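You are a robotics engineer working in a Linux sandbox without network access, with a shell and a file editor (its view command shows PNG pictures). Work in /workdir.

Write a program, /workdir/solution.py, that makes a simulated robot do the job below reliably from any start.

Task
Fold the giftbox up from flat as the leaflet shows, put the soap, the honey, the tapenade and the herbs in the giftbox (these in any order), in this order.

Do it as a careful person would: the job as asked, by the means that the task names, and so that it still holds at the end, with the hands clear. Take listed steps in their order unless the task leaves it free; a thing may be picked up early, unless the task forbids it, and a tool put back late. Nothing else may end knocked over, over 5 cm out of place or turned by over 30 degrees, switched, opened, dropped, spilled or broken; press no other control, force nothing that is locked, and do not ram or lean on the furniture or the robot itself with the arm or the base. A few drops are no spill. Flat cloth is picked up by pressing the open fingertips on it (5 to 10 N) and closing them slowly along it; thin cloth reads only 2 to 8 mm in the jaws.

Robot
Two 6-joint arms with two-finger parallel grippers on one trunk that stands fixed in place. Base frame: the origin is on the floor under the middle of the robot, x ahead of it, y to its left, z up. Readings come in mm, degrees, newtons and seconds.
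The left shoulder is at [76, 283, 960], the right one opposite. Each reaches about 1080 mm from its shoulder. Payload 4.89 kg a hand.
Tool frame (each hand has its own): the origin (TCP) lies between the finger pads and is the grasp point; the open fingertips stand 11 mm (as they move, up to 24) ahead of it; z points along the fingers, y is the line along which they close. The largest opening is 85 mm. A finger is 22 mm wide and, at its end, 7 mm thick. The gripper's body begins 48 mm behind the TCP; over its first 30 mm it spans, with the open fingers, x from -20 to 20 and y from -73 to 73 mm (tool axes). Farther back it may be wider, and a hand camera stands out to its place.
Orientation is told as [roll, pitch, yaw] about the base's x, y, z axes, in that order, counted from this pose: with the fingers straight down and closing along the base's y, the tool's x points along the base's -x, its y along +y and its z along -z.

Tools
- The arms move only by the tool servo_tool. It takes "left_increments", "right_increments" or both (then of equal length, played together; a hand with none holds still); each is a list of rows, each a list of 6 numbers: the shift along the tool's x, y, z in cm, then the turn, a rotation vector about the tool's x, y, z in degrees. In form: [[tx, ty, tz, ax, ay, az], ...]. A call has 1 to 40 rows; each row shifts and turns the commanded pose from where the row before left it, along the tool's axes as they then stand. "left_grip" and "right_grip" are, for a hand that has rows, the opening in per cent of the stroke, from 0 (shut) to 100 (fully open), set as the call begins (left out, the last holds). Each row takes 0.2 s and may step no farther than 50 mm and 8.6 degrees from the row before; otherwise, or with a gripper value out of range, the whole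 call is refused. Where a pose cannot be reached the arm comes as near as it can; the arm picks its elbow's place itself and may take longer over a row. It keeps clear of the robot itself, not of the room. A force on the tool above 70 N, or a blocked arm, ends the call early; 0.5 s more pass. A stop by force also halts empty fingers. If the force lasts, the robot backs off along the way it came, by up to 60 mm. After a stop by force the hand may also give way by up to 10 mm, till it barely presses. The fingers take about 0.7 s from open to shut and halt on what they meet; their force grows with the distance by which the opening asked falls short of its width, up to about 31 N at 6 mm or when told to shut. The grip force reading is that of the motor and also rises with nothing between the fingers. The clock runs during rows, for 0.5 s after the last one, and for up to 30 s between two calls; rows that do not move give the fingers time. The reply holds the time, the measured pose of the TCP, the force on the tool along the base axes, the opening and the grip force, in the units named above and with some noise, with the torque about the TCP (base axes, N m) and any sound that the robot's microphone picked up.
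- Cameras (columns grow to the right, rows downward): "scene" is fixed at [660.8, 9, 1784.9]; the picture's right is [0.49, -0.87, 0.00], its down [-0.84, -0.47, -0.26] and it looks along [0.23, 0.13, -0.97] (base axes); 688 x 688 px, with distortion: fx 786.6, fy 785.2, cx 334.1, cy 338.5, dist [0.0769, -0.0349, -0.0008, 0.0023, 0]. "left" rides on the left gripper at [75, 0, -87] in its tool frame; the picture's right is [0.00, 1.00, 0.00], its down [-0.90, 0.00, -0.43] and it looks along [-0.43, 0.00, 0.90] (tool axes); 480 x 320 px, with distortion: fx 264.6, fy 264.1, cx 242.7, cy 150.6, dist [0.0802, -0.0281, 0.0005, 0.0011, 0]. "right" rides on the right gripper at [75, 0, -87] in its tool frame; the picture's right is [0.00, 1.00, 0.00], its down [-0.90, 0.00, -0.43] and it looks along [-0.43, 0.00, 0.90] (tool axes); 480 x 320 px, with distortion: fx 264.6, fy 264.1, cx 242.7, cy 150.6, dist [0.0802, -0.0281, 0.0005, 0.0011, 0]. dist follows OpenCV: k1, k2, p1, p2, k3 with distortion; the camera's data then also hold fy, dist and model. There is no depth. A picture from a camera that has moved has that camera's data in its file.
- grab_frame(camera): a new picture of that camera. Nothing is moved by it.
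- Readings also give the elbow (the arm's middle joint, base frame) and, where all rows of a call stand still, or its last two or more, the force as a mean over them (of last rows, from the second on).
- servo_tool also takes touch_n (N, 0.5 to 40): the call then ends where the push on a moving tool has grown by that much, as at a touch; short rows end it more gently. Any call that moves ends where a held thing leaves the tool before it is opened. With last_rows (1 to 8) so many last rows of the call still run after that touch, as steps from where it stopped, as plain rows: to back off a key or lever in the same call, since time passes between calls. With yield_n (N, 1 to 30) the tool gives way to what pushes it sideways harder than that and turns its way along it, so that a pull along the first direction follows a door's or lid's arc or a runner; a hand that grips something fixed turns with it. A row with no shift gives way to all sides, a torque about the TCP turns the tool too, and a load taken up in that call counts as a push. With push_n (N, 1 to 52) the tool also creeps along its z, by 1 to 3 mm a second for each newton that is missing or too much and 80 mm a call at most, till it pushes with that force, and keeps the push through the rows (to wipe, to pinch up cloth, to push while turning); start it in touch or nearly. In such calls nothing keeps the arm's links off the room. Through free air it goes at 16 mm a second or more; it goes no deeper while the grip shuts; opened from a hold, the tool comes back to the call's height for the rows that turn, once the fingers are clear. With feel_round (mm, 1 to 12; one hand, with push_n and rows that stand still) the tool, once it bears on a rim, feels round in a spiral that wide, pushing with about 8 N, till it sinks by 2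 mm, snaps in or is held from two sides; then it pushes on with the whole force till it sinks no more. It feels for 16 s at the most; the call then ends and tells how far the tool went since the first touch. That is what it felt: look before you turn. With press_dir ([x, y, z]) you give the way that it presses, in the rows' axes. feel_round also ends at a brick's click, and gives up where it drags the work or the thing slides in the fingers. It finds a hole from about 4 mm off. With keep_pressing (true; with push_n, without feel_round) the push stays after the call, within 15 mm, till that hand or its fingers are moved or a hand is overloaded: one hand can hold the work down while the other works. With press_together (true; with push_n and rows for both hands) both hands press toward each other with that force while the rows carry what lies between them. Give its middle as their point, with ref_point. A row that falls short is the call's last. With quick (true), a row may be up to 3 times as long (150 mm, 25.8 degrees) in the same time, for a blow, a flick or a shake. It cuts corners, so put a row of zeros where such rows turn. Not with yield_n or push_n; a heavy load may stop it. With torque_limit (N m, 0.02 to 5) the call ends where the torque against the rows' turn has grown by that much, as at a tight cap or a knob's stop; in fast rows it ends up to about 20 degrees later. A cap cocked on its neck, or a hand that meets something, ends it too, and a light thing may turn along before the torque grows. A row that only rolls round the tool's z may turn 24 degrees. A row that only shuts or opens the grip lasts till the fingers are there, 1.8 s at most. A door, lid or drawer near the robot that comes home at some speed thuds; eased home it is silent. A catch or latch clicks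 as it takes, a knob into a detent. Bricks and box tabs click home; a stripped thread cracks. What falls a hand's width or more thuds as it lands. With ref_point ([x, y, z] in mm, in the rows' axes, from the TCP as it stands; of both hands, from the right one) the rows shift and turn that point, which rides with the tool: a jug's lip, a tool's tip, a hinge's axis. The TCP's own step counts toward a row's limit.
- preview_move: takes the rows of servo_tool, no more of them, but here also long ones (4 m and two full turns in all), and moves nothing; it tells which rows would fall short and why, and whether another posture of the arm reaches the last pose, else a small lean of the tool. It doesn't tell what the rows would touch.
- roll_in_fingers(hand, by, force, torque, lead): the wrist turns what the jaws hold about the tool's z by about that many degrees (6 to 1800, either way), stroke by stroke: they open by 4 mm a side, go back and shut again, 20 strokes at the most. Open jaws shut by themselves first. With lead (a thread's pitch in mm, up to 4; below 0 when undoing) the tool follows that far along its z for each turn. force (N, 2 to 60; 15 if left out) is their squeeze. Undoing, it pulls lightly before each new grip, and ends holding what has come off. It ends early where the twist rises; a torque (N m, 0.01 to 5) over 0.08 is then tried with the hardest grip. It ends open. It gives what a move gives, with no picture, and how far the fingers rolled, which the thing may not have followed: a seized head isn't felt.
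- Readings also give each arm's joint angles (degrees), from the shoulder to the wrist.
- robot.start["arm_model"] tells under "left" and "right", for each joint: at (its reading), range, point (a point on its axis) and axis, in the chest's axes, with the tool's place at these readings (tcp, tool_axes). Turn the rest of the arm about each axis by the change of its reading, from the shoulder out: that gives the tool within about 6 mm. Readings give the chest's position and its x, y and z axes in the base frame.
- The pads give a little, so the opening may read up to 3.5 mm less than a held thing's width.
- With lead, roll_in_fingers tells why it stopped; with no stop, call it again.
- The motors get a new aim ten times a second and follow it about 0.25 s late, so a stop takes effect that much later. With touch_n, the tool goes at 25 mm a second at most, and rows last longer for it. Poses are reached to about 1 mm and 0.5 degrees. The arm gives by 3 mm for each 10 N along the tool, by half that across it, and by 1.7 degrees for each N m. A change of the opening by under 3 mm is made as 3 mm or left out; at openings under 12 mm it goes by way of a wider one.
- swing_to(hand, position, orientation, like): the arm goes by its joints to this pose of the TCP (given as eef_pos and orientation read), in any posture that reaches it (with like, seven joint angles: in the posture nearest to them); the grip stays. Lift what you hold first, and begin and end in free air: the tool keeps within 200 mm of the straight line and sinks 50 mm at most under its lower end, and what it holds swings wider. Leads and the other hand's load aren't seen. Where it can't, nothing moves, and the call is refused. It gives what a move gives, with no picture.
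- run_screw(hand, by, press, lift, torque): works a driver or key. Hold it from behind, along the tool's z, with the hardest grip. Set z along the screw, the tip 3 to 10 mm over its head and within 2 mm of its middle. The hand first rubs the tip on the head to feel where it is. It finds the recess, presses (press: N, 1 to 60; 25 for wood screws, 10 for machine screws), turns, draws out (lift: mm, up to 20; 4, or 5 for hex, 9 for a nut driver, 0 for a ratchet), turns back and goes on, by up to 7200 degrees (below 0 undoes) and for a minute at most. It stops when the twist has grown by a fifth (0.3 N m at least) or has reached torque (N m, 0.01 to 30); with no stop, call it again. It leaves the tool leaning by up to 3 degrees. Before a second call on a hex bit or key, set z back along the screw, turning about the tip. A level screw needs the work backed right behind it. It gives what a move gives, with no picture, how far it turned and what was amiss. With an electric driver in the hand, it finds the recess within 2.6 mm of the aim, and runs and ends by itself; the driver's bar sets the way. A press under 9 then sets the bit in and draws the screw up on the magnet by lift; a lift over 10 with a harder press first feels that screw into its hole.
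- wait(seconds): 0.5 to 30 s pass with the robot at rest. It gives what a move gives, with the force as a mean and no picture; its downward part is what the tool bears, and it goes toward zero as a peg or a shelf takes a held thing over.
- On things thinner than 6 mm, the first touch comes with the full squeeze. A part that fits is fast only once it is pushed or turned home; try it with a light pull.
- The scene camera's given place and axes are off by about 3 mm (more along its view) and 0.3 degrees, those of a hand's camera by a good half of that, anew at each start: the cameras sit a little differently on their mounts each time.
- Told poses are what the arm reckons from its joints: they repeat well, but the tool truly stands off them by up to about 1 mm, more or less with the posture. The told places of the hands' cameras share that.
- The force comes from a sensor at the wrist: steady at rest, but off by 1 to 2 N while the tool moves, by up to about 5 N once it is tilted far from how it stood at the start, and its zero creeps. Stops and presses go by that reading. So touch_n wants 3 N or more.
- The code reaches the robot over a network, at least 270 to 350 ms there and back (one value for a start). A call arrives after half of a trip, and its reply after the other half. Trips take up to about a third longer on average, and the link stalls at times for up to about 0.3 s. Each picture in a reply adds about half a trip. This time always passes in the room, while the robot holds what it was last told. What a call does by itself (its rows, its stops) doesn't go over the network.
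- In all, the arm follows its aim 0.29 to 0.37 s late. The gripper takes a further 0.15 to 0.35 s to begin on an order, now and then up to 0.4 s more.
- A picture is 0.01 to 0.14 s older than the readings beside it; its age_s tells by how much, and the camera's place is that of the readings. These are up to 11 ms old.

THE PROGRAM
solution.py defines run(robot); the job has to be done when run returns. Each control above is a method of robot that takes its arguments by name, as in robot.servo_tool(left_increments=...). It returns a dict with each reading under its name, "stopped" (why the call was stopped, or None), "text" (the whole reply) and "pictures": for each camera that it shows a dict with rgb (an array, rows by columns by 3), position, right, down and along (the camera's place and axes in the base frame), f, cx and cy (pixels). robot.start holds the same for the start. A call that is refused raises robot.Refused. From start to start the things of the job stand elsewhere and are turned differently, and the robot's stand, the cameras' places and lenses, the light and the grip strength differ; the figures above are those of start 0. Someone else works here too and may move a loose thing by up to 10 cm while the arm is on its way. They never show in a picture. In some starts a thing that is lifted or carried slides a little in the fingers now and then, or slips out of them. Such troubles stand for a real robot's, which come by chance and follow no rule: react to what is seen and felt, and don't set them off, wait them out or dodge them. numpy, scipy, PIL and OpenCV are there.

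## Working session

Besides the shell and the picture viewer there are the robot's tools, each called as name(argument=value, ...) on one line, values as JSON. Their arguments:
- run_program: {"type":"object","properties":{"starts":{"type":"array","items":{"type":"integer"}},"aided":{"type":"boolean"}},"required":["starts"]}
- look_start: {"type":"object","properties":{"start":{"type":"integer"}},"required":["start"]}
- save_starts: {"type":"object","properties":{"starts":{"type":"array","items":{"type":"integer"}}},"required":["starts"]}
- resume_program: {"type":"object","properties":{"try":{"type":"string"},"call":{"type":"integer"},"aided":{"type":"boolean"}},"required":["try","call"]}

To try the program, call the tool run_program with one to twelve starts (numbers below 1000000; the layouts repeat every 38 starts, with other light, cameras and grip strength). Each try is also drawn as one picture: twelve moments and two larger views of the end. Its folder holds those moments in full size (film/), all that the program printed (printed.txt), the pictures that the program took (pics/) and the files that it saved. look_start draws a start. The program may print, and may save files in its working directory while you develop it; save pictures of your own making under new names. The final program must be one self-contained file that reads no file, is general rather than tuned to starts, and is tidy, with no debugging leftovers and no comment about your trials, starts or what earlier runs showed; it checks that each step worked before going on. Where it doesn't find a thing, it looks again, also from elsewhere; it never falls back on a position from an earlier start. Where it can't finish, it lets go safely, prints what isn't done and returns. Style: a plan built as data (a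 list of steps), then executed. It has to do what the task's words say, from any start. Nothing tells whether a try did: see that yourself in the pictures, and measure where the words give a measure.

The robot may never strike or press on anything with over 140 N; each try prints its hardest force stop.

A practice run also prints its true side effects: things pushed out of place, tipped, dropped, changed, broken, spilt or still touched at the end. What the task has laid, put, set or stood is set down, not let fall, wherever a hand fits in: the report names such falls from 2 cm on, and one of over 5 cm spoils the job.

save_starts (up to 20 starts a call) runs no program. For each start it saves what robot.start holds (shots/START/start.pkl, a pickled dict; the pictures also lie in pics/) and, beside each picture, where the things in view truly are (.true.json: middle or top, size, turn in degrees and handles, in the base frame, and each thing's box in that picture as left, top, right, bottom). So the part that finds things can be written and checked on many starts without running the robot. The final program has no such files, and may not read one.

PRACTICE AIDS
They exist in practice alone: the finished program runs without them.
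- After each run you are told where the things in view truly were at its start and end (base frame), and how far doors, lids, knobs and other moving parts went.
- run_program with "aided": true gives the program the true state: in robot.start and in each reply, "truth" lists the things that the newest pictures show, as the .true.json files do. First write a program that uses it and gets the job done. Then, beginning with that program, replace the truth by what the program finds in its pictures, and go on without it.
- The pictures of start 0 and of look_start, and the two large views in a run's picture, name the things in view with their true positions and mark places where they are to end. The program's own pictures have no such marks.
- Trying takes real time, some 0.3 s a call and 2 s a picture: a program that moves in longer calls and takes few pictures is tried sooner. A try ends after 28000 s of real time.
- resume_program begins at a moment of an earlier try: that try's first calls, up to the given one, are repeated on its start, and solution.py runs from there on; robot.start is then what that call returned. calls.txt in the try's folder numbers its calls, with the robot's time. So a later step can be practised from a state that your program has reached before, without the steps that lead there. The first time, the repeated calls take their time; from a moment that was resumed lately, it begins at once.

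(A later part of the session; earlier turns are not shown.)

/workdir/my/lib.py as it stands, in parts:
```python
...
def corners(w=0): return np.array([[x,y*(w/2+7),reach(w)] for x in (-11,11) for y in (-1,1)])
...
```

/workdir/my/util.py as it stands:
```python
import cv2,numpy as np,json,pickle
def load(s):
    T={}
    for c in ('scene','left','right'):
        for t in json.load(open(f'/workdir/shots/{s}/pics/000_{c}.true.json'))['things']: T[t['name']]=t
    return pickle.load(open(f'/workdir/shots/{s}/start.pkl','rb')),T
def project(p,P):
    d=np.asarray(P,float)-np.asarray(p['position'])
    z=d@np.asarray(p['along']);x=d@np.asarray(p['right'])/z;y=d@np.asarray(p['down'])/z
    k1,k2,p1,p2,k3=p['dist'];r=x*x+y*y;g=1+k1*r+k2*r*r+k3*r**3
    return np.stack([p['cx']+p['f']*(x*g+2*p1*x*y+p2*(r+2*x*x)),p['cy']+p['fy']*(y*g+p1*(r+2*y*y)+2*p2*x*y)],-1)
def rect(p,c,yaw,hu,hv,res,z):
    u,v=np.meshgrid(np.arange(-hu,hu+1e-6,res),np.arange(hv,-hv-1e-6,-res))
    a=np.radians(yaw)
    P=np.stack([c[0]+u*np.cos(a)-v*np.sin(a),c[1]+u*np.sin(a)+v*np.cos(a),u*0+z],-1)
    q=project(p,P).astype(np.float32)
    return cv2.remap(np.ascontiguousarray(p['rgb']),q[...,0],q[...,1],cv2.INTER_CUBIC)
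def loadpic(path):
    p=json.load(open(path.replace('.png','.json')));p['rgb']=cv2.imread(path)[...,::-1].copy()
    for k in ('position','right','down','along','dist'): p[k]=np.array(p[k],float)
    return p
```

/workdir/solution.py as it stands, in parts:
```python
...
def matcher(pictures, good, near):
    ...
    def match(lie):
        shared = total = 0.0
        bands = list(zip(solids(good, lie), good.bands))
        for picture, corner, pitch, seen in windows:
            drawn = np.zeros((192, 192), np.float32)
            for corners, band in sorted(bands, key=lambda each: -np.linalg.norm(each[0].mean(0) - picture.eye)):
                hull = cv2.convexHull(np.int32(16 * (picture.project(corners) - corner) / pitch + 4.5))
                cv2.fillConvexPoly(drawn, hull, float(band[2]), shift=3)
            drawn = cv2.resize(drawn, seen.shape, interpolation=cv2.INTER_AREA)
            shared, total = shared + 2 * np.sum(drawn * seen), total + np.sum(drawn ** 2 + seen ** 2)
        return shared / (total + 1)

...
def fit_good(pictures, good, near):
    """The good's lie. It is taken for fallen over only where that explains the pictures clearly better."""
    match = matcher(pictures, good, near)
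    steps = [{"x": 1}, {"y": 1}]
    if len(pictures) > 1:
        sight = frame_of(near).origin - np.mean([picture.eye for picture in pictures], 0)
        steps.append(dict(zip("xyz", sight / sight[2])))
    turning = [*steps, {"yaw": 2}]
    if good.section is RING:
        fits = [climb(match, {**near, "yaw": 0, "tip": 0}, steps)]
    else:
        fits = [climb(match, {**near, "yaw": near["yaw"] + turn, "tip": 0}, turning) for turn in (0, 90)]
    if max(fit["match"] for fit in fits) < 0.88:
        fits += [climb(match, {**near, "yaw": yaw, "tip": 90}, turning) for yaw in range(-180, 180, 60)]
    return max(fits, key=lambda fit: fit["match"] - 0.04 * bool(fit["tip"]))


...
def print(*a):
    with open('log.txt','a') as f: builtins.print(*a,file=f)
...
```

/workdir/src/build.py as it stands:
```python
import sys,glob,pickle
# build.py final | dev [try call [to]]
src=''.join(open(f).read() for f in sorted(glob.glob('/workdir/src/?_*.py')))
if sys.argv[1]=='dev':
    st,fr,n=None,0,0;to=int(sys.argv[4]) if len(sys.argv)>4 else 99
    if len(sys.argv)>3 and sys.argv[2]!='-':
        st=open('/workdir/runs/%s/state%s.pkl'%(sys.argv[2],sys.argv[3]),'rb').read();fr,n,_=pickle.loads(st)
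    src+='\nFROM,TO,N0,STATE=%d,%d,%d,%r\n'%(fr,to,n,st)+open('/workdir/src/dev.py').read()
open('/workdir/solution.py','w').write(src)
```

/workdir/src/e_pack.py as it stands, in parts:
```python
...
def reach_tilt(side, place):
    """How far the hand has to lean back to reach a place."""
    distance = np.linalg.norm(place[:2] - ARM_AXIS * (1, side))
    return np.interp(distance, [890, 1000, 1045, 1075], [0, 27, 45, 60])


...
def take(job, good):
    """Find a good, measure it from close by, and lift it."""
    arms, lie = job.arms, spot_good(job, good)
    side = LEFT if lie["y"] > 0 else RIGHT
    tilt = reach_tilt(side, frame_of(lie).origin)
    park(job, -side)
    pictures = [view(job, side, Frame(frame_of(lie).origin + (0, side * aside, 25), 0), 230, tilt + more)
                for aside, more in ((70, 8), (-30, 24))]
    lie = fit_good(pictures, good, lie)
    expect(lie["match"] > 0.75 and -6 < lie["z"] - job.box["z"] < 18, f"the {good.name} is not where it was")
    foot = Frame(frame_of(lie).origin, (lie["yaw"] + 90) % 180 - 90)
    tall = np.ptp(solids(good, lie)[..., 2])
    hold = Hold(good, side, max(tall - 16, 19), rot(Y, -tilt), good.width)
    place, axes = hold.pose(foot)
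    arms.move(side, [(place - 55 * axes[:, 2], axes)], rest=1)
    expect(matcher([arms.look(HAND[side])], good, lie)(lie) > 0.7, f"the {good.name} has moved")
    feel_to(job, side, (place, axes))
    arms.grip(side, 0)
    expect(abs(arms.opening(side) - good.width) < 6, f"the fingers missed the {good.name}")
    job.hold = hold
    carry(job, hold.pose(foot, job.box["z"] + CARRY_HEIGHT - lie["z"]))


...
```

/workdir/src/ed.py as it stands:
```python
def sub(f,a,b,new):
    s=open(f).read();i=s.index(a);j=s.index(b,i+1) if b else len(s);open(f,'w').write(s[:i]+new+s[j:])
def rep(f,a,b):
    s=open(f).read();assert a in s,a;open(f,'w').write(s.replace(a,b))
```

View /workdir/my/v.jpg

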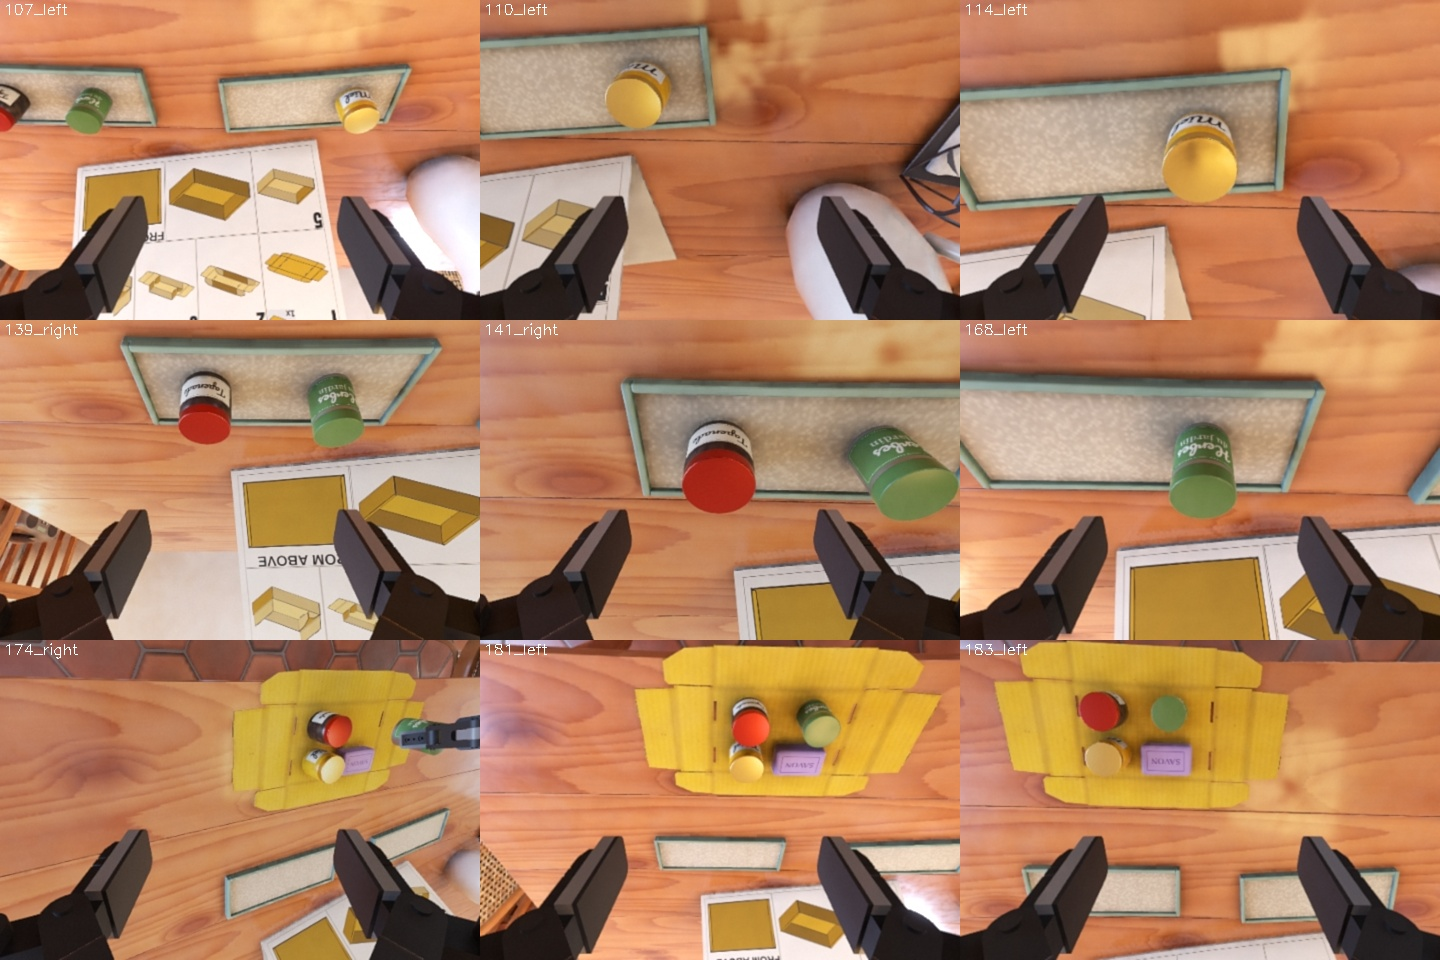

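```bash
cd /workdir/src && python3 - <<'E'
from ed import *
rep('e_pack.py','for aside, more in ((70, 8), (-30, 24))','for aside, more in ((30, 3), (-50, 28))')
rep('c_goods.py','''                hull = cv2.convexHull(np.int32(16 * (picture.project(corners) - corner) / pitch + 4.5))
''','''                pixels = picture.project(corners + lie.get("swell", 0) * (corners - corners.mean(0)))
                hull = cv2.convexHull(np.int32(16 * (pixels - corner) / pitch + 4.5))
''')
rep('c_goods.py','''        steps.append(dict(zip("xyz", sight / sight[2])))''','''        steps += [dict(zip("xyz", sight / sight[2])), {"swell": 0.01}]''')
E
python3 build.py final; cp ../solution.py ../my/sol.py; python3 build.py dev - - 0; cd ../my; cat > g4.py <<'E'
from util import *
import sol
for s in range(38):
    st,T=load(s);o=[]
    for n in ('soap','honey','tapenade','herbs'):
        c=np.array(T[n]['centre']);o.append('%4.0f,%4.0f t%2.0f'%(c[0],c[1],sol.reach_tilt(1 if c[1]>0 else -1,c)))
    print(s,' | '.join(o),'box',T['giftbox']['centre'][:2],T['giftbox']['yaw']+90)
E
python3 g4.py | sed 's/  */ /g'
```

```text
0 1000, 225 t17 | 997, 335 t12 | 986,-142 t19 | 988, -32 t29 box [806.0, 87.0] -6.0
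1 993, 262 t14 | 996, 372 t12 | 986, -92 t23 | 988, 18 t32 box [786.0, 229.0] 212.0
2 948, 257 t 3 | 940, 367 t 0 | 936, -92 t11 | 938, 18 t19 box [730.0, 195.0] -28.0
3 995, 256 t15 | 996, 366 t12 | 986, -92 t23 | 988, 18 t32 box [812.0, 113.0] 0.0
4 993, 158 t19 | 995, 268 t14 | 982,-191 t15 | 995, -82 t26 box [783.0, 53.0] 9.0
5 892, 220 t 0 | 907, 329 t 0 | 934,-143 t 7 | 942, -33 t18 box [722.0, 27.0] 193.0
6 999, 174 t20 | 995, 284 t13 | 986,-192 t16 | 988, -82 t24 box [817.0, 31.0] 10.0
7 993, 208 t16 | 995, 318 t12 | 972,-140 t16 | 967, -30 t24 box [787.0, 31.0] 169.0
8 993, 158 t19 | 995, 268 t14 | 946,-188 t 6 | 969, -80 t20 box [778.0, 27.0] 203.0
9 989, 161 t18 | 984, 271 t11 | 991,-190 t17 | 985, -81 t23 box [794.0, 12.0] -31.0
10 996, 164 t20 | 995, 274 t14 | 986,-192 t16 | 988, -82 t24 box [819.0, 107.0] -15.0
11 921, 167 t 2 | 919, 277 t 0 | 918,-192 t 0 | 932, -83 t11 box [697.0, 65.0] -15.0
12 993, 158 t19 | 995, 268 t14 | 979,-192 t14 | 994, -83 t25 box [780.0, 24.0] -23.0
13 995, 160 t20 | 997, 270 t14 | 1031,-247 t24 | 921,-238 t 0 box [778.0, 1.0] 16.0
14 993, 158 t19 | 995, 268 t14 | 986,-192 t16 | 988, -82 t24 box [796.0, 95.0] -8.0
15 938, 168 t 6 | 937, 278 t 0 | 936,-192 t 4 | 938, -82 t12 box [706.0, 57.0] 158.0
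16 984, 270 t11 | 984, 380 t 9 | 986, -92 t23 | 988, 18 t32 box [761.0, 229.0] 187.0
17 976, 262 t10 | 987, 371 t 9 | 986, -92 t23 | 988, 18 t32 box [777.0, 144.0] 184.0
18 903, 224 t 0 | 903, 334 t 0 | 936,-142 t 7 | 938, -32 t17 box [759.0, 13.0] 171.0
19 915, 248 t 0 | 911, 138 t 2 | 936,-142 t 7 | 938, -32 t17 box [731.0, 15.0] -8.0
20 993, 208 t16 | 995, 318 t12 | 961, -81 t18 | 991, 25 t32 box [796.0, 147.0] 164.0
21 937, 261 t 0 | 934, 371 t 0 | 936, -92 t11 | 938, 18 t19 box [756.0, 144.0] -14.0
22 928, 208 t 1 | 919, 318 t 0 | 903,-149 t 0 | 902, -39 t 8 box [743.0, 169.0] 7.0
23 941, 160 t 7 | 934, 270 t 0 | 936,-192 t 4 | 938, -82 t12 box [714.0, 5.0] -20.0
24 935, 192 t 3 | 944, 82 t14 | 927,-192 t 2 | 917, -82 t 8 box [752.0, 115.0] 194.0
25 988, 169 t18 | 965, 277 t 6 | 979,-192 t14 | 972, -82 t20 box [794.0, 63.0] 16.0
26 993, 158 t19 | 995, 268 t14 | 986,-192 t16 | 988, -82 t24 box [773.0, 34.0] 149.0
27 931, 169 t 4 | 917, 278 t 0 | 936,-192 t 4 | 938, -82 t12 box [761.0, 79.0] 185.0
28 990, 146 t20 | 992, 256 t14 | 986,-192 t16 | 988, -82 t24 box [813.0, 90.0] -17.0
29 992, 170 t18 | 997, 280 t14 | 986,-192 t16 | 988, -82 t24 box [804.0, 48.0] 193.0
30 943, 158 t 8 | 945, 268 t 2 | 936,-192 t 4 | 938, -82 t12 box [774.0, -14.0] -11.0
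31 996, 160 t20 | 984, 269 t11 | 986,-192 t16 | 988, -82 t24 box [813.0, -43.0] 174.0
32 949, 207 t 6 | 945, 317 t 0 | 950,-173 t 8 | 933, -64 t13 box [720.0, 76.0] -5.0
33 993, 208 t16 | 986, 318 t10 | 907,-197 t 0 | 1017,-208 t22 box [816.0, 176.0] 7.0
34 945, 157 t 8 | 949, 267 t 3 | 951,-189 t 7 | 972, -81 t20 box [753.0, 46.0] -19.0
35 960, 258 t 6 | 943, 366 t 0 | 979, -92 t21 | 983, 18 t30 box [780.0, 220.0] -11.0
36 943, 158 t 8 | 945, 268 t 2 | 936,-192 t 4 | 938, -82 t12 box [755.0, -12.0] 0.0
37 993, 162 t19 | 1001, 271 t15 | 971,-192 t12 | 984, -83 t23 box [775.0, 44.0] -11.0
```

run_program(starts=[13,20,29,33,24,16,6,7], aided=true)

```text
start 13: the program crashed; ended at 104 s after 54 calls; force stops 0; side effects: none; picture: runs/027_start13/film.png
truly, at the start (base frame, mm): giftbox middle [778.0, 1.0, 766.0], turned -74.0 degrees; soap middle [995.0, 160.0, 786.0], turned -76.0 degrees; giftbox inside top [782.0, 2.0, 767.0], turned -74.0 degrees; honey middle [997.0, 270.0, 796.0], turned -91.0 degrees; tapenade middle [1031.0, -247.0, 796.0], turned -4.0 degrees; herbs middle [921.0, -238.0, 798.0], turned -4.0 degrees; giftbox left front ear middle [668.0, 89.0, 766.0], turned to 0.0 degrees (shut 90.0, open 0.0); giftbox left inner wall middle [733.0, 156.0, 766.0], turned to 0.0 degrees (shut 90.0, open 0.0); giftbox left wall top middle [740.0, 133.0, 766.0], turned to 0.0 degrees (shut 90.0, open 0.0); giftbox right front ear middle [731.0, -132.0, 766.0], turned to 0.0 degrees (shut 90.0, open 0.0); giftbox left outer wall middle [747.0, 110.0, 766.0], turned to 0.0 degrees (shut 90.0, open 0.0); giftbox right inner wall middle [822.0, -154.0, 766.0], turned to 0.0 degrees (shut 90.0, open 0.0); giftbox right wall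 top middle [816.0, -131.0, 766.0], turned to 0.0 degrees (shut 90.0, open 0.0); giftbox right outer wall middle [809.0, -107.0, 766.0], turned to 0.0 degrees (shut 90.0, open 0.0); giftbox front wall middle [698.0, -22.0, 766.0], turned to 0.0 degrees (shut 90.0, open 0.0); giftbox left back ear middle [824.0, 134.0, 766.0], turned to 0.0 degrees (shut 90.0, open 0.0)
truly, at the end (base frame, mm): giftbox middle [740.0, 46.0, 766.0], turned -91.0 degrees; soap middle [995.0, 160.0, 786.0], turned -76.0 degrees; giftbox inside top [744.0, 46.0, 767.0], turned -91.0 degrees; honey middle [997.0, 270.0, 796.0], turned -91.0 degrees; tapenade middle [1031.0, -247.0, 796.0], turned -4.0 degrees; herbs middle [921.0, -238.0, 798.0], turned -4.0 degrees; giftbox back wall middle [823.0, 44.0, 766.0], turned to 0.1 degrees (shut 90.0, open 0.0); gift tray middle [996.0, 210.0, 771.0], turned -91.0 degrees; giftbox right back ear middle [819.0, -71.0, 766.0], turned to 0.1 degrees (shut 90.0, open 0.0); giftbox right outer wall middle [737.0, -67.0, 766.0], turned to 0.0 degrees (shut 90.0, open 0.0); giftbox leaflet middle [1191.0, 45.0, 898.0], turned -91.0 degrees; giftbox left front ear middle [661.0, 163.0, 766.0], turned to 0.0 degrees (shut 90.0, open 0.0); giftbox front wall middle [657.0, 48.0, 766.0], turned to 0.1 degrees (shut 90.0, open 0.0); giftbox right wall top middle [737.0, -91.0, 766.0], turned to -0.0 degrees (shut 90.0, open 0.0); giftbox right inner wall middle [736.0, -115.0, 766.0], turned to -0.0 degrees (shut 90.0, open 0.0); giftbox right front ear middle [656.0, -67.0, 766.0], turned to 0.1 degrees (shut 90.0, open 0.0)
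truly, parts that move: giftbox left front ear turns from 90 (shut) to 0 (open) degrees: 0 at the start, 0 to 0 on the way, 0 at the end; giftbox left inner wall turns from 90 (shut) to 0 (open) degrees: 0 at the start, 0 to 0 on the way, 0 at the end; giftbox left wall top turns from 90 (shut) to 0 (open) degrees: 0 at the start, 0 to 0 on the way, 0 at the end; giftbox right front ear turns from 90 (shut) to 0 (open) degrees: 0 at the start, 0 to 0.1 on the way, 0.1 at the end; giftbox left outer wall turns from 90 (shut) to 0 (open) degrees: 0 at the start, 0 to 0 on the way, 0 at the end; giftbox right inner wall turns from 90 (shut) to 0 (open) degrees: 0 at the start, 0 to 0 on the way, -0 at the end; giftbox right wall top turns from 90 (shut) to 0 (open) degrees: 0 at the start, 0 to 0 on the way, -0 at the end; giftbox right outer wall turns from 90 (shut) to 0 (open) degrees: 0 at the start, 0 to 0 on the way, 0 at the end
Traceback (most recent call last):
  File "solution.py", line 1181, in run
    def run(robot): SPY.append(Spy(robot));_run(SPY[0])
                                           ~~~~^^^^^^^^
  File "solution.py", line 1102, in run
    while left_to_do and attempt(job, left_to_do[0]):
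                         ~~~~~~~^^^^^^^^^^^^^^^^^^^^
  File "solution.py", line 1093, in attempt
    step.action(job, *step.arguments)
    ~~~~~~~~~~~^^^^^^^^^^^^^^^^^^^^^^
  File "solution.py", line 1156, in act
    st.action(job,*a)
    ~~~~~~~~~^^^^^^^^
  File "solution.py", line 1034, in pack
    take(job, good)
    ~~~~^^^^^^^^^^^
  File "solution.py", line 982, in take
    lie = fit_good(pictures, good, lie)
  File "solution.py", line 1163, in fit_good
    l=_fit_good(p,g,n);t=SPY[0].T.get(g.name)
  File "solution.py", line 519, in fit_good
    fits = [climb(match, {**near, "yaw": near["yaw"] + turn, "tip": 0}, turning) for turn in (0, 90)]
            ~~~~~^^^^^^^^^^^^^^^^^^^^^^^^^^^^^^^^^^^^^^^^^^^^^^^^^^^^^^^^^^^^^^^
  File "solution.py", line 500, in climb
    trials = [corrected(lie, step, sign * size * vec(*step.values())) for step in steps for sign in (1, -1)]
              ~~~~~~~~~^^^^^^^^^^^^^^^^^^^^^^^^^^^^^^^^^^^^^^^^^^^^^^
  File "solution.py", line 403, in corrected
    return {**box, **{name: box[name] + value for name, value in zip(names, values)}}
                            ~~~^^^^^^
KeyError: 'swell'

start 20: the program crashed; ended at 116 s after 63 calls; force stops 0; side effects: none; picture: runs/027_start20/film.png
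truly, at the start (base frame, mm): giftbox middle [796.0, 147.0, 766.0], turned 74.0 degrees; soap middle [993.0, 208.0, 786.0], turned -76.0 degrees; giftbox inside top [792.0, 148.0, 767.0], turned 74.0 degrees; honey middle [995.0, 318.0, 796.0], turned -91.0 degrees; tapenade middle [961.0, -81.0, 796.0], turned -106.0 degrees; herbs middle [991.0, 25.0, 798.0], turned -106.0 degrees; giftbox right back ear middle [749.0, 280.0, 766.0], turned to 0.0 degrees (shut 90.0, open 0.0); giftbox left back ear middle [686.0, 59.0, 766.0], turned to 0.0 degrees (shut 90.0, open 0.0); giftbox left inner wall middle [752.0, -8.0, 766.0], turned to 0.0 degrees (shut 90.0, open 0.0); giftbox left wall top middle [758.0, 15.0, 766.0], turned to 0.0 degrees (shut 90.0, open 0.0); giftbox back wall middle [716.0, 170.0, 766.0], turned to -0.0 degrees (shut 90.0, open 0.0); giftbox right wall top middle [833.0, 279.0, 766.0], turned to 0.0 degrees (shut 90.0, open 0.0); giftbox right outer wall middle [827.0, 256.0, 766.0], turned to 0.0 degrees (shut 90.0, open 0.0); giftbox right inner wall middle [840.0, 303.0, 766.0], turned to 0.0 degrees (shut 90.0, open 0.0); giftbox left outer wall middle [765.0, 39.0, 766.0], turned to 0.0 degrees (shut 90.0, open 0.0); giftbox right front ear middle [906.0, 236.0, 766.0], turned to 0.0 degrees (shut 90.0, open 0.0)
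truly, at the end (base frame, mm): giftbox middle [739.0, 49.0, 766.0], turned 89.0 degrees; soap middle [993.0, 208.0, 786.0], turned -76.0 degrees; giftbox inside top [735.0, 49.0, 767.0], turned 89.0 degrees; honey middle [995.0, 318.0, 796.0], turned -91.0 degrees; tapenade middle [961.0, -81.0, 796.0], turned -106.0 degrees; herbs middle [991.0, 25.0, 798.0], turned -106.0 degrees; giftbox right front ear middle [822.0, 162.0, 766.0], turned to 0.2 degrees (shut 90.0, open 0.0); gift tray middle [994.0, 258.0, 771.0], turned -91.0 degrees; giftbox front wall middle [822.0, 47.0, 766.0], turned to 0.2 degrees (shut 90.0, open 0.0); giftbox right outer wall middle [741.0, 162.0, 766.0], turned to 0.0 degrees (shut 90.0, open 0.0); gift tray middle [978.0, -23.0, 771.0], turned -106.0 degrees; giftbox left front ear middle [818.0, -68.0, 766.0], turned to 0.1 degrees (shut 90.0, open 0.0); giftbox right back ear middle [659.0, 165.0, 766.0], turned to 0.2 degrees (shut 90.0, open 0.0); giftbox leaflet middle [1215.0, 112.0, 898.0], turned -87.0 degrees; giftbox back wall middle [656.0, 50.0, 766.0], turned to 0.1 degrees (shut 90.0, open 0.0); giftbox left outer wall middle [736.0, -64.0, 766.0], turned to 0.0 degrees (shut 90.0, open 0.0)
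truly, parts that move: giftbox right back ear turns from 90 (shut) to 0 (open) degrees: 0 at the start, 0 to 0.2 on the way, 0.2 at the end; giftbox left back ear turns from 90 (shut) to 0 (open) degrees: 0 at the start, 0 to 0.1 on the way, 0.1 at the end; giftbox left inner wall turns from 90 (shut) to 0 (open) degrees: 0 at the start, 0 to 0 on the way, -0 at the end; giftbox left wall top turns from 90 (shut) to 0 (open) degrees: 0 at the start, 0 to 0 on the way, -0 at the end; giftbox back wall turns from 90 (shut) to 0 (open) degrees: -0 at the start, -0 to 0.1 on the way, 0.1 at the end; giftbox right wall top turns from 90 (shut) to 0 (open) degrees: 0 at the start, 0 to 0 on the way, 0 at the end; giftbox right outer wall turns from 90 (shut) to 0 (open) degrees: 0 at the start, 0 to 0 on the way, 0 at the end; giftbox right inner wall turns from 90 (shut) to 0 (open) degrees: 0 at the start, 0 to 0 on the way, -0 at the end
Traceback (most recent call last):
  File "solution.py", line 1181, in run
    def run(robot): SPY.append(Spy(robot));_run(SPY[0])
                                           ~~~~^^^^^^^^
  File "solution.py", line 1102, in run
    while left_to_do and attempt(job, left_to_do[0]):
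                         ~~~~~~~^^^^^^^^^^^^^^^^^^^^
  File "solution.py", line 1093, in attempt
    step.action(job, *step.arguments)
    ~~~~~~~~~~~^^^^^^^^^^^^^^^^^^^^^^
  File "solution.py", line 1156, in act
    st.action(job,*a)
    ~~~~~~~~~^^^^^^^^
  File "solution.py", line 1034, in pack
    take(job, good)
    ~~~~^^^^^^^^^^^
  File "solution.py", line 982, in take
    lie = fit_good(pictures, good, lie)
  File "solution.py", line 1163, in fit_good
    l=_fit_good(p,g,n);t=SPY[0].T.get(g.name)
  File "solution.py", line 519, in fit_good
    fits = [climb(match, {**near, "yaw": near["yaw"] + turn, "tip": 0}, turning) for turn in (0, 90)]
            ~~~~~^^^^^^^^^^^^^^^^^^^^^^^^^^^^^^^^^^^^^^^^^^^^^^^^^^^^^^^^^^^^^^^
  File "solution.py", line 500, in climb
    trials = [corrected(lie, step, sign * size * vec(*step.values())) for step in steps for sign in (1, -1)]
              ~~~~~~~~~^^^^^^^^^^^^^^^^^^^^^^^^^^^^^^^^^^^^^^^^^^^^^^
  File "solution.py", line 403, in corrected
    return {**box, **{name: box[name] + value for name, value in zip(names, values)}}
                            ~~~^^^^^^
KeyError: 'swell'

start 29: the program crashed; ended at 99 s after 53 calls; force stops 0; side effects: none; picture: runs/027_start29/film.png
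truly, at the start (base frame, mm): giftbox middle [804.0, 48.0, 766.0], turned 103.0 degrees; soap middle [992.0, 170.0, 786.0], turned -78.0 degrees; giftbox inside top [800.0, 48.0, 767.0], turned 103.0 degrees; honey middle [997.0, 280.0, 796.0], turned -93.0 degrees; tapenade middle [986.0, -192.0, 796.0], turned -91.0 degrees; herbs middle [988.0, -82.0, 798.0], turned -91.0 degrees; giftbox right inner wall middle [769.0, 206.0, 766.0], turned to 0.0 degrees (shut 90.0, open 0.0); giftbox right back ear middle [699.0, 142.0, 766.0], turned to 0.0 degrees (shut 90.0, open 0.0); giftbox right wall top middle [774.0, 182.0, 766.0], turned to 0.0 degrees (shut 90.0, open 0.0); giftbox right outer wall middle [779.0, 159.0, 766.0], turned to 0.0 degrees (shut 90.0, open 0.0); giftbox right front ear middle [858.0, 179.0, 766.0], turned to 0.0 degrees (shut 90.0, open 0.0); giftbox back wall middle [723.0, 30.0, 766.0], turned to -0.0 degrees (shut 90.0, open 0.0); giftbox left back ear middle [750.0, -82.0, 766.0], turned to 0.0 degrees (shut 90.0, open 0.0); giftbox front wall middle [885.0, 67.0, 766.0], turned to 0.0 degrees (shut 90.0, open 0.0); giftbox left inner wall middle [840.0, -109.0, 766.0], turned to 0.0 degrees (shut 90.0, open 0.0); giftbox left wall top middle [835.0, -85.0, 766.0], turned to 0.0 degrees (shut 90.0, open 0.0)
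truly, at the end (base frame, mm): giftbox middle [738.0, 46.0, 766.0], turned 89.0 degrees; soap middle [992.0, 170.0, 786.0], turned -78.0 degrees; giftbox inside top [734.0, 46.0, 767.0], turned 89.0 degrees; honey middle [997.0, 280.0, 796.0], turned -93.0 degrees; tapenade middle [986.0, -192.0, 796.0], turned -91.0 degrees; herbs middle [988.0, -82.0, 798.0], turned -91.0 degrees; giftbox front wall middle [821.0, 44.0, 766.0], turned to 0.1 degrees (shut 90.0, open 0.0); gift tray middle [994.0, 220.0, 771.0], turned -93.0 degrees; giftbox left front ear middle [817.0, -71.0, 766.0], turned to 0.1 degrees (shut 90.0, open 0.0); giftbox leaflet middle [1186.0, 54.0, 898.0], turned -94.0 degrees; giftbox left outer wall middle [736.0, -67.0, 766.0], turned to 0.1 degrees (shut 90.0, open 0.0); gift tray middle [987.0, -132.0, 771.0], turned -91.0 degrees; giftbox back wall middle [655.0, 48.0, 766.0], turned to 0.1 degrees (shut 90.0, open 0.0); giftbox left wall top middle [735.0, -91.0, 766.0], turned to -0.0 degrees (shut 90.0, open 0.0); giftbox left inner wall middle [735.0, -115.0, 766.0], turned to -0.0 degrees (shut 90.0, open 0.0); giftbox left back ear middle [654.0, -67.0, 766.0], turned to 0.1 degrees (shut 90.0, open 0.0)
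truly, parts that move: giftbox right inner wall turns from 90 (shut) to 0 (open) degrees: 0 at the start, 0 to 0 on the way, 0 at the end; giftbox right back ear turns from 90 (shut) to 0 (open) degrees: 0 at the start, 0 to 0.1 on the way, 0.1 at the end; giftbox right wall top turns from 90 (shut) to 0 (open) degrees: 0 at the start, 0 to 0 on the way, 0 at the end; giftbox right outer wall turns from 90 (shut) to 0 (open) degrees: 0 at the start, 0 to 0 on the way, 0 at the end; giftbox right front ear turns from 90 (shut) to 0 (open) degrees: 0 at the start, 0 to 0.1 on the way, 0.1 at the end; giftbox back wall turns from 90 (shut) to 0 (open) degrees: -0 at the start, -0 to 0.1 on the way, 0.1 at the end; giftbox left back ear turns from 90 (shut) to 0 (open) degrees: 0 at the start, 0 to 0.1 on the way, 0.1 at the end; giftbox front wall turns from 90 (shut) to 0 (open) degrees: 0 at the start, 0 to 0.1 on the way, 0.1 at the end
Traceback (most recent call last):
  File "solution.py", line 1181, in run
    def run(robot): SPY.append(Spy(robot));_run(SPY[0])
                                           ~~~~^^^^^^^^
  File "solution.py", line 1102, in run
    while left_to_do and attempt(job, left_to_do[0]):
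                         ~~~~~~~^^^^^^^^^^^^^^^^^^^^
  File "solution.py", line 1093, in attempt
    step.action(job, *step.arguments)
    ~~~~~~~~~~~^^^^^^^^^^^^^^^^^^^^^^
  File "solution.py", line 1156, in act
    st.action(job,*a)
    ~~~~~~~~~^^^^^^^^
  File "solution.py", line 1034, in pack
    take(job, good)
    ~~~~^^^^^^^^^^^
  File "solution.py", line 982, in take
    lie = fit_good(pictures, good, lie)
  File "solution.py", line 1163, in fit_good
    l=_fit_good(p,g,n);t=SPY[0].T.get(g.name)
  File "solution.py", line 519, in fit_good
    fits = [climb(match, {**near, "yaw": near["yaw"] + turn, "tip": 0}, turning) for turn in (0, 90)]
            ~~~~~^^^^^^^^^^^^^^^^^^^^^^^^^^^^^^^^^^^^^^^^^^^^^^^^^^^^^^^^^^^^^^^
  File "solution.py", line 500, in climb
    trials = [corrected(lie, step, sign * size * vec(*step.values())) for step in steps for sign in (1, -1)]
              ~~~~~~~~~^^^^^^^^^^^^^^^^^^^^^^^^^^^^^^^^^^^^^^^^^^^^^^
  File "solution.py", line 403, in corrected
    return {**box, **{name: box[name] + value for name, value in zip(names, values)}}
                            ~~~^^^^^^
KeyError: 'swell'

start 33: the program crashed; ended at 118 s after 67 calls; force stops 0; side effects: none; picture: runs/027_start33/film.png
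truly, at the start (base frame, mm): giftbox middle [816.0, 176.0, 766.0], turned -83.0 degrees; soap middle [993.0, 208.0, 786.0], turned -71.0 degrees; giftbox inside top [820.0, 177.0, 767.0], turned -83.0 degrees; honey middle [986.0, 318.0, 796.0], turned -86.0 degrees; tapenade middle [907.0, -197.0, 796.0], turned 174.0 degrees; herbs middle [1017.0, -208.0, 798.0], turned 174.0 degrees; giftbox left front ear middle [721.0, 280.0, 766.0], turned to 0.0 degrees (shut 90.0, open 0.0); giftbox left inner wall middle [796.0, 336.0, 766.0], turned to 0.0 degrees (shut 90.0, open 0.0); giftbox left wall top middle [799.0, 313.0, 766.0], turned to 0.0 degrees (shut 90.0, open 0.0); giftbox left outer wall middle [802.0, 289.0, 766.0], turned to 0.0 degrees (shut 90.0, open 0.0); giftbox front wall middle [734.0, 166.0, 766.0], turned to 0.0 degrees (shut 90.0, open 0.0); giftbox left back ear middle [883.0, 301.0, 766.0], turned to 0.0 degrees (shut 90.0, open 0.0); giftbox right front ear middle [750.0, 52.0, 766.0], turned to 0.0 degrees (shut 90.0, open 0.0)
truly, at the end (base frame, mm): giftbox middle [735.0, 50.0, 766.0], turned -91.0 degrees; soap middle [993.0, 208.0, 786.0], turned -71.0 degrees; giftbox inside top [739.0, 50.0, 767.0], turned -91.0 degrees; honey middle [986.0, 318.0, 796.0], turned -86.0 degrees; tapenade middle [907.0, -197.0, 796.0], turned 174.0 degrees; herbs middle [1017.0, -208.0, 798.0], turned 174.0 degrees; giftbox left back ear middle [819.0, 163.0, 766.0], turned to 0.1 degrees (shut 90.0, open 0.0); gift tray middle [990.0, 258.0, 771.0], turned -86.0 degrees; giftbox back wall middle [818.0, 48.0, 766.0], turned to 0.1 degrees (shut 90.0, open 0.0); giftbox left outer wall middle [738.0, 163.0, 766.0], turned to 0.0 degrees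 (shut 90.0, open 0.0); giftbox left wall top middle [738.0, 187.0, 766.0], turned to -0.0 degrees (shut 90.0, open 0.0); giftbox left inner wall middle [739.0, 211.0, 766.0], turned to -0.0 degrees (shut 90.0, open 0.0); giftbox right back ear middle [814.0, -67.0, 766.0], turned to 0.1 degrees (shut 90.0, open 0.0); giftbox leaflet middle [1192.0, 96.0, 898.0], turned -94.0 degrees; giftbox left front ear middle [656.0, 167.0, 766.0], turned to 0.2 degrees (shut 90.0, open 0.0); giftbox front wall middle [652.0, 52.0, 766.0], turned to 0.3 degrees (shut 90.0, open 0.0)
truly, parts that move: giftbox left front ear turns from 90 (shut) to 0 (open) degrees: 0 at the start, 0 to 0.2 on the way, 0.2 at the end; giftbox left inner wall turns from 90 (shut) to 0 (open) degrees: 0 at the start, 0 to 0 on the way, -0 at the end; giftbox left wall top turns from 90 (shut) to 0 (open) degrees: 0 at the start, 0 to 0 on the way, -0 at the end; giftbox left outer wall turns from 90 (shut) to 0 (open) degrees: 0 at the start, 0 to 0 on the way, 0 at the end; giftbox front wall turns from 90 (shut) to 0 (open) degrees: 0 at the start, 0 to 0.3 on the way, 0.3 at the end; giftbox left back ear turns from 90 (shut) to 0 (open) degrees: 0 at the start, 0 to 0.1 on the way, 0.1 at the end; giftbox right front ear turns from 90 (shut) to 0 (open) degrees: 0 at the start, 0 to 0.2 on the way, 0.2 at the end; giftbox right outer wall turns from 90 (shut) to 0 (open) degrees: 0 at the start, 0 to 0.1 on the way, 0 at the end
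Traceback (most recent call last):
  File "solution.py", line 1181, in run
    def run(robot): SPY.append(Spy(robot));_run(SPY[0])
                                           ~~~~^^^^^^^^
  File "solution.py", line 1102, in run
    while left_to_do and attempt(job, left_to_do[0]):
                         ~~~~~~~^^^^^^^^^^^^^^^^^^^^
  File "solution.py", line 1093, in attempt
    step.action(job, *step.arguments)
    ~~~~~~~~~~~^^^^^^^^^^^^^^^^^^^^^^
  File "solution.py", line 1156, in act
    st.action(job,*a)
    ~~~~~~~~~^^^^^^^^
  File "solution.py", line 1034, in pack
    take(job, good)
    ~~~~^^^^^^^^^^^
  File "solution.py", line 982, in take
    lie = fit_good(pictures, good, lie)
  File "solution.py", line 1163, in fit_good
    l=_fit_good(p,g,n);t=SPY[0].T.get(g.name)
  File "solution.py", line 519, in fit_good
    fits = [climb(match, {**near, "yaw": near["yaw"] + turn, "tip": 0}, turning) for turn in (0, 90)]
            ~~~~~^^^^^^^^^^^^^^^^^^^^^^^^^^^^^^^^^^^^^^^^^^^^^^^^^^^^^^^^^^^^^^^
  File "solution.py", line 500, in climb
    trials = [corrected(lie, step, sign * size * vec(*step.values())) for step in steps for sign in (1, -1)]
              ~~~~~~~~~^^^^^^^^^^^^^^^^^^^^^^^^^^^^^^^^^^^^^^^^^^^^^^
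  File "solution.py", line 403, in corrected
    return {**box, **{name: box[name] + value for name, value in zip(names, values)}}
                            ~~~^^^^^^
KeyError: 'swell'

start 24: the program crashed; ended at 114 s after 63 calls; force stops 0; side effects: none; picture: runs/027_start24/film.png
truly, at the start (base frame, mm): giftbox middle [752.0, 115.0, 766.0], turned 104.0 degrees; soap middle [935.0, 192.0, 786.0], turned 110.0 degrees; giftbox inside top [748.0, 114.0, 767.0], turned 104.0 degrees; honey middle [944.0, 82.0, 796.0], turned 95.0 degrees; tapenade middle [927.0, -192.0, 796.0], turned -85.0 degrees; herbs middle [917.0, -82.0, 798.0], turned -85.0 degrees; giftbox right inner wall middle [714.0, 272.0, 766.0], turned to 0.0 degrees (shut 90.0, open 0.0); giftbox right wall top middle [719.0, 249.0, 766.0], turned to 0.0 degrees (shut 90.0, open 0.0); giftbox right back ear middle [645.0, 208.0, 766.0], turned to 0.0 degrees (shut 90.0, open 0.0); giftbox right outer wall middle [725.0, 225.0, 766.0], turned to 0.0 degrees (shut 90.0, open 0.0); giftbox right front ear middle [804.0, 246.0, 766.0], turned to 0.0 degrees (shut 90.0, open 0.0); giftbox back wall middle [671.0, 96.0, 766.0], turned to -0.0 degrees (shut 90.0, open 0.0); giftbox front wall middle [832.0, 135.0, 766.0], turned to 0.0 degrees (shut 90.0, open 0.0); giftbox left inner wall middle [789.0, -41.0, 766.0], turned to 0.0 degrees (shut 90.0, open 0.0); giftbox left back ear middle [699.0, -16.0, 766.0], turned to 0.0 degrees (shut 90.0, open 0.0); gift tray middle [922.0, -132.0, 771.0], turned -85.0 degrees
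truly, at the end (base frame, mm): giftbox middle [688.0, 49.0, 766.0], turned 88.0 degrees; soap middle [935.0, 192.0, 786.0], turned 110.0 degrees; giftbox inside top [684.0, 49.0, 767.0], turned 88.0 degrees; honey middle [944.0, 82.0, 796.0], turned 95.0 degrees; tapenade middle [927.0, -192.0, 796.0], turned -85.0 degrees; herbs middle [917.0, -82.0, 798.0], turned -85.0 degrees; gift tray middle [939.0, 142.0, 771.0], turned 95.0 degrees; giftbox right front ear middle [772.0, 162.0, 766.0], turned to 0.1 degrees (shut 90.0, open 0.0); giftbox front wall middle [771.0, 47.0, 766.0], turned to 0.3 degrees (shut 90.0, open 0.0); giftbox right outer wall middle [691.0, 162.0, 766.0], turned to 0.0 degrees (shut 90.0, open 0.0); giftbox right wall top middle [692.0, 186.0, 766.0], turned to 0.0 degrees (shut 90.0, open 0.0); giftbox leaflet middle [1118.0, 53.0, 898.0], turned -89.0 degrees; giftbox right inner wall middle [692.0, 210.0, 766.0], turned to 0.0 degrees (shut 90.0, open 0.0); giftbox left front ear middle [766.0, -68.0, 766.0], turned to -0.0 degrees (shut 90.0, open 0.0); giftbox left inner wall middle [684.0, -112.0, 766.0], turned to -0.0 degrees (shut 90.0, open 0.0); giftbox right back ear middle [609.0, 166.0, 766.0], turned to 0.1 degrees (shut 90.0, open 0.0)
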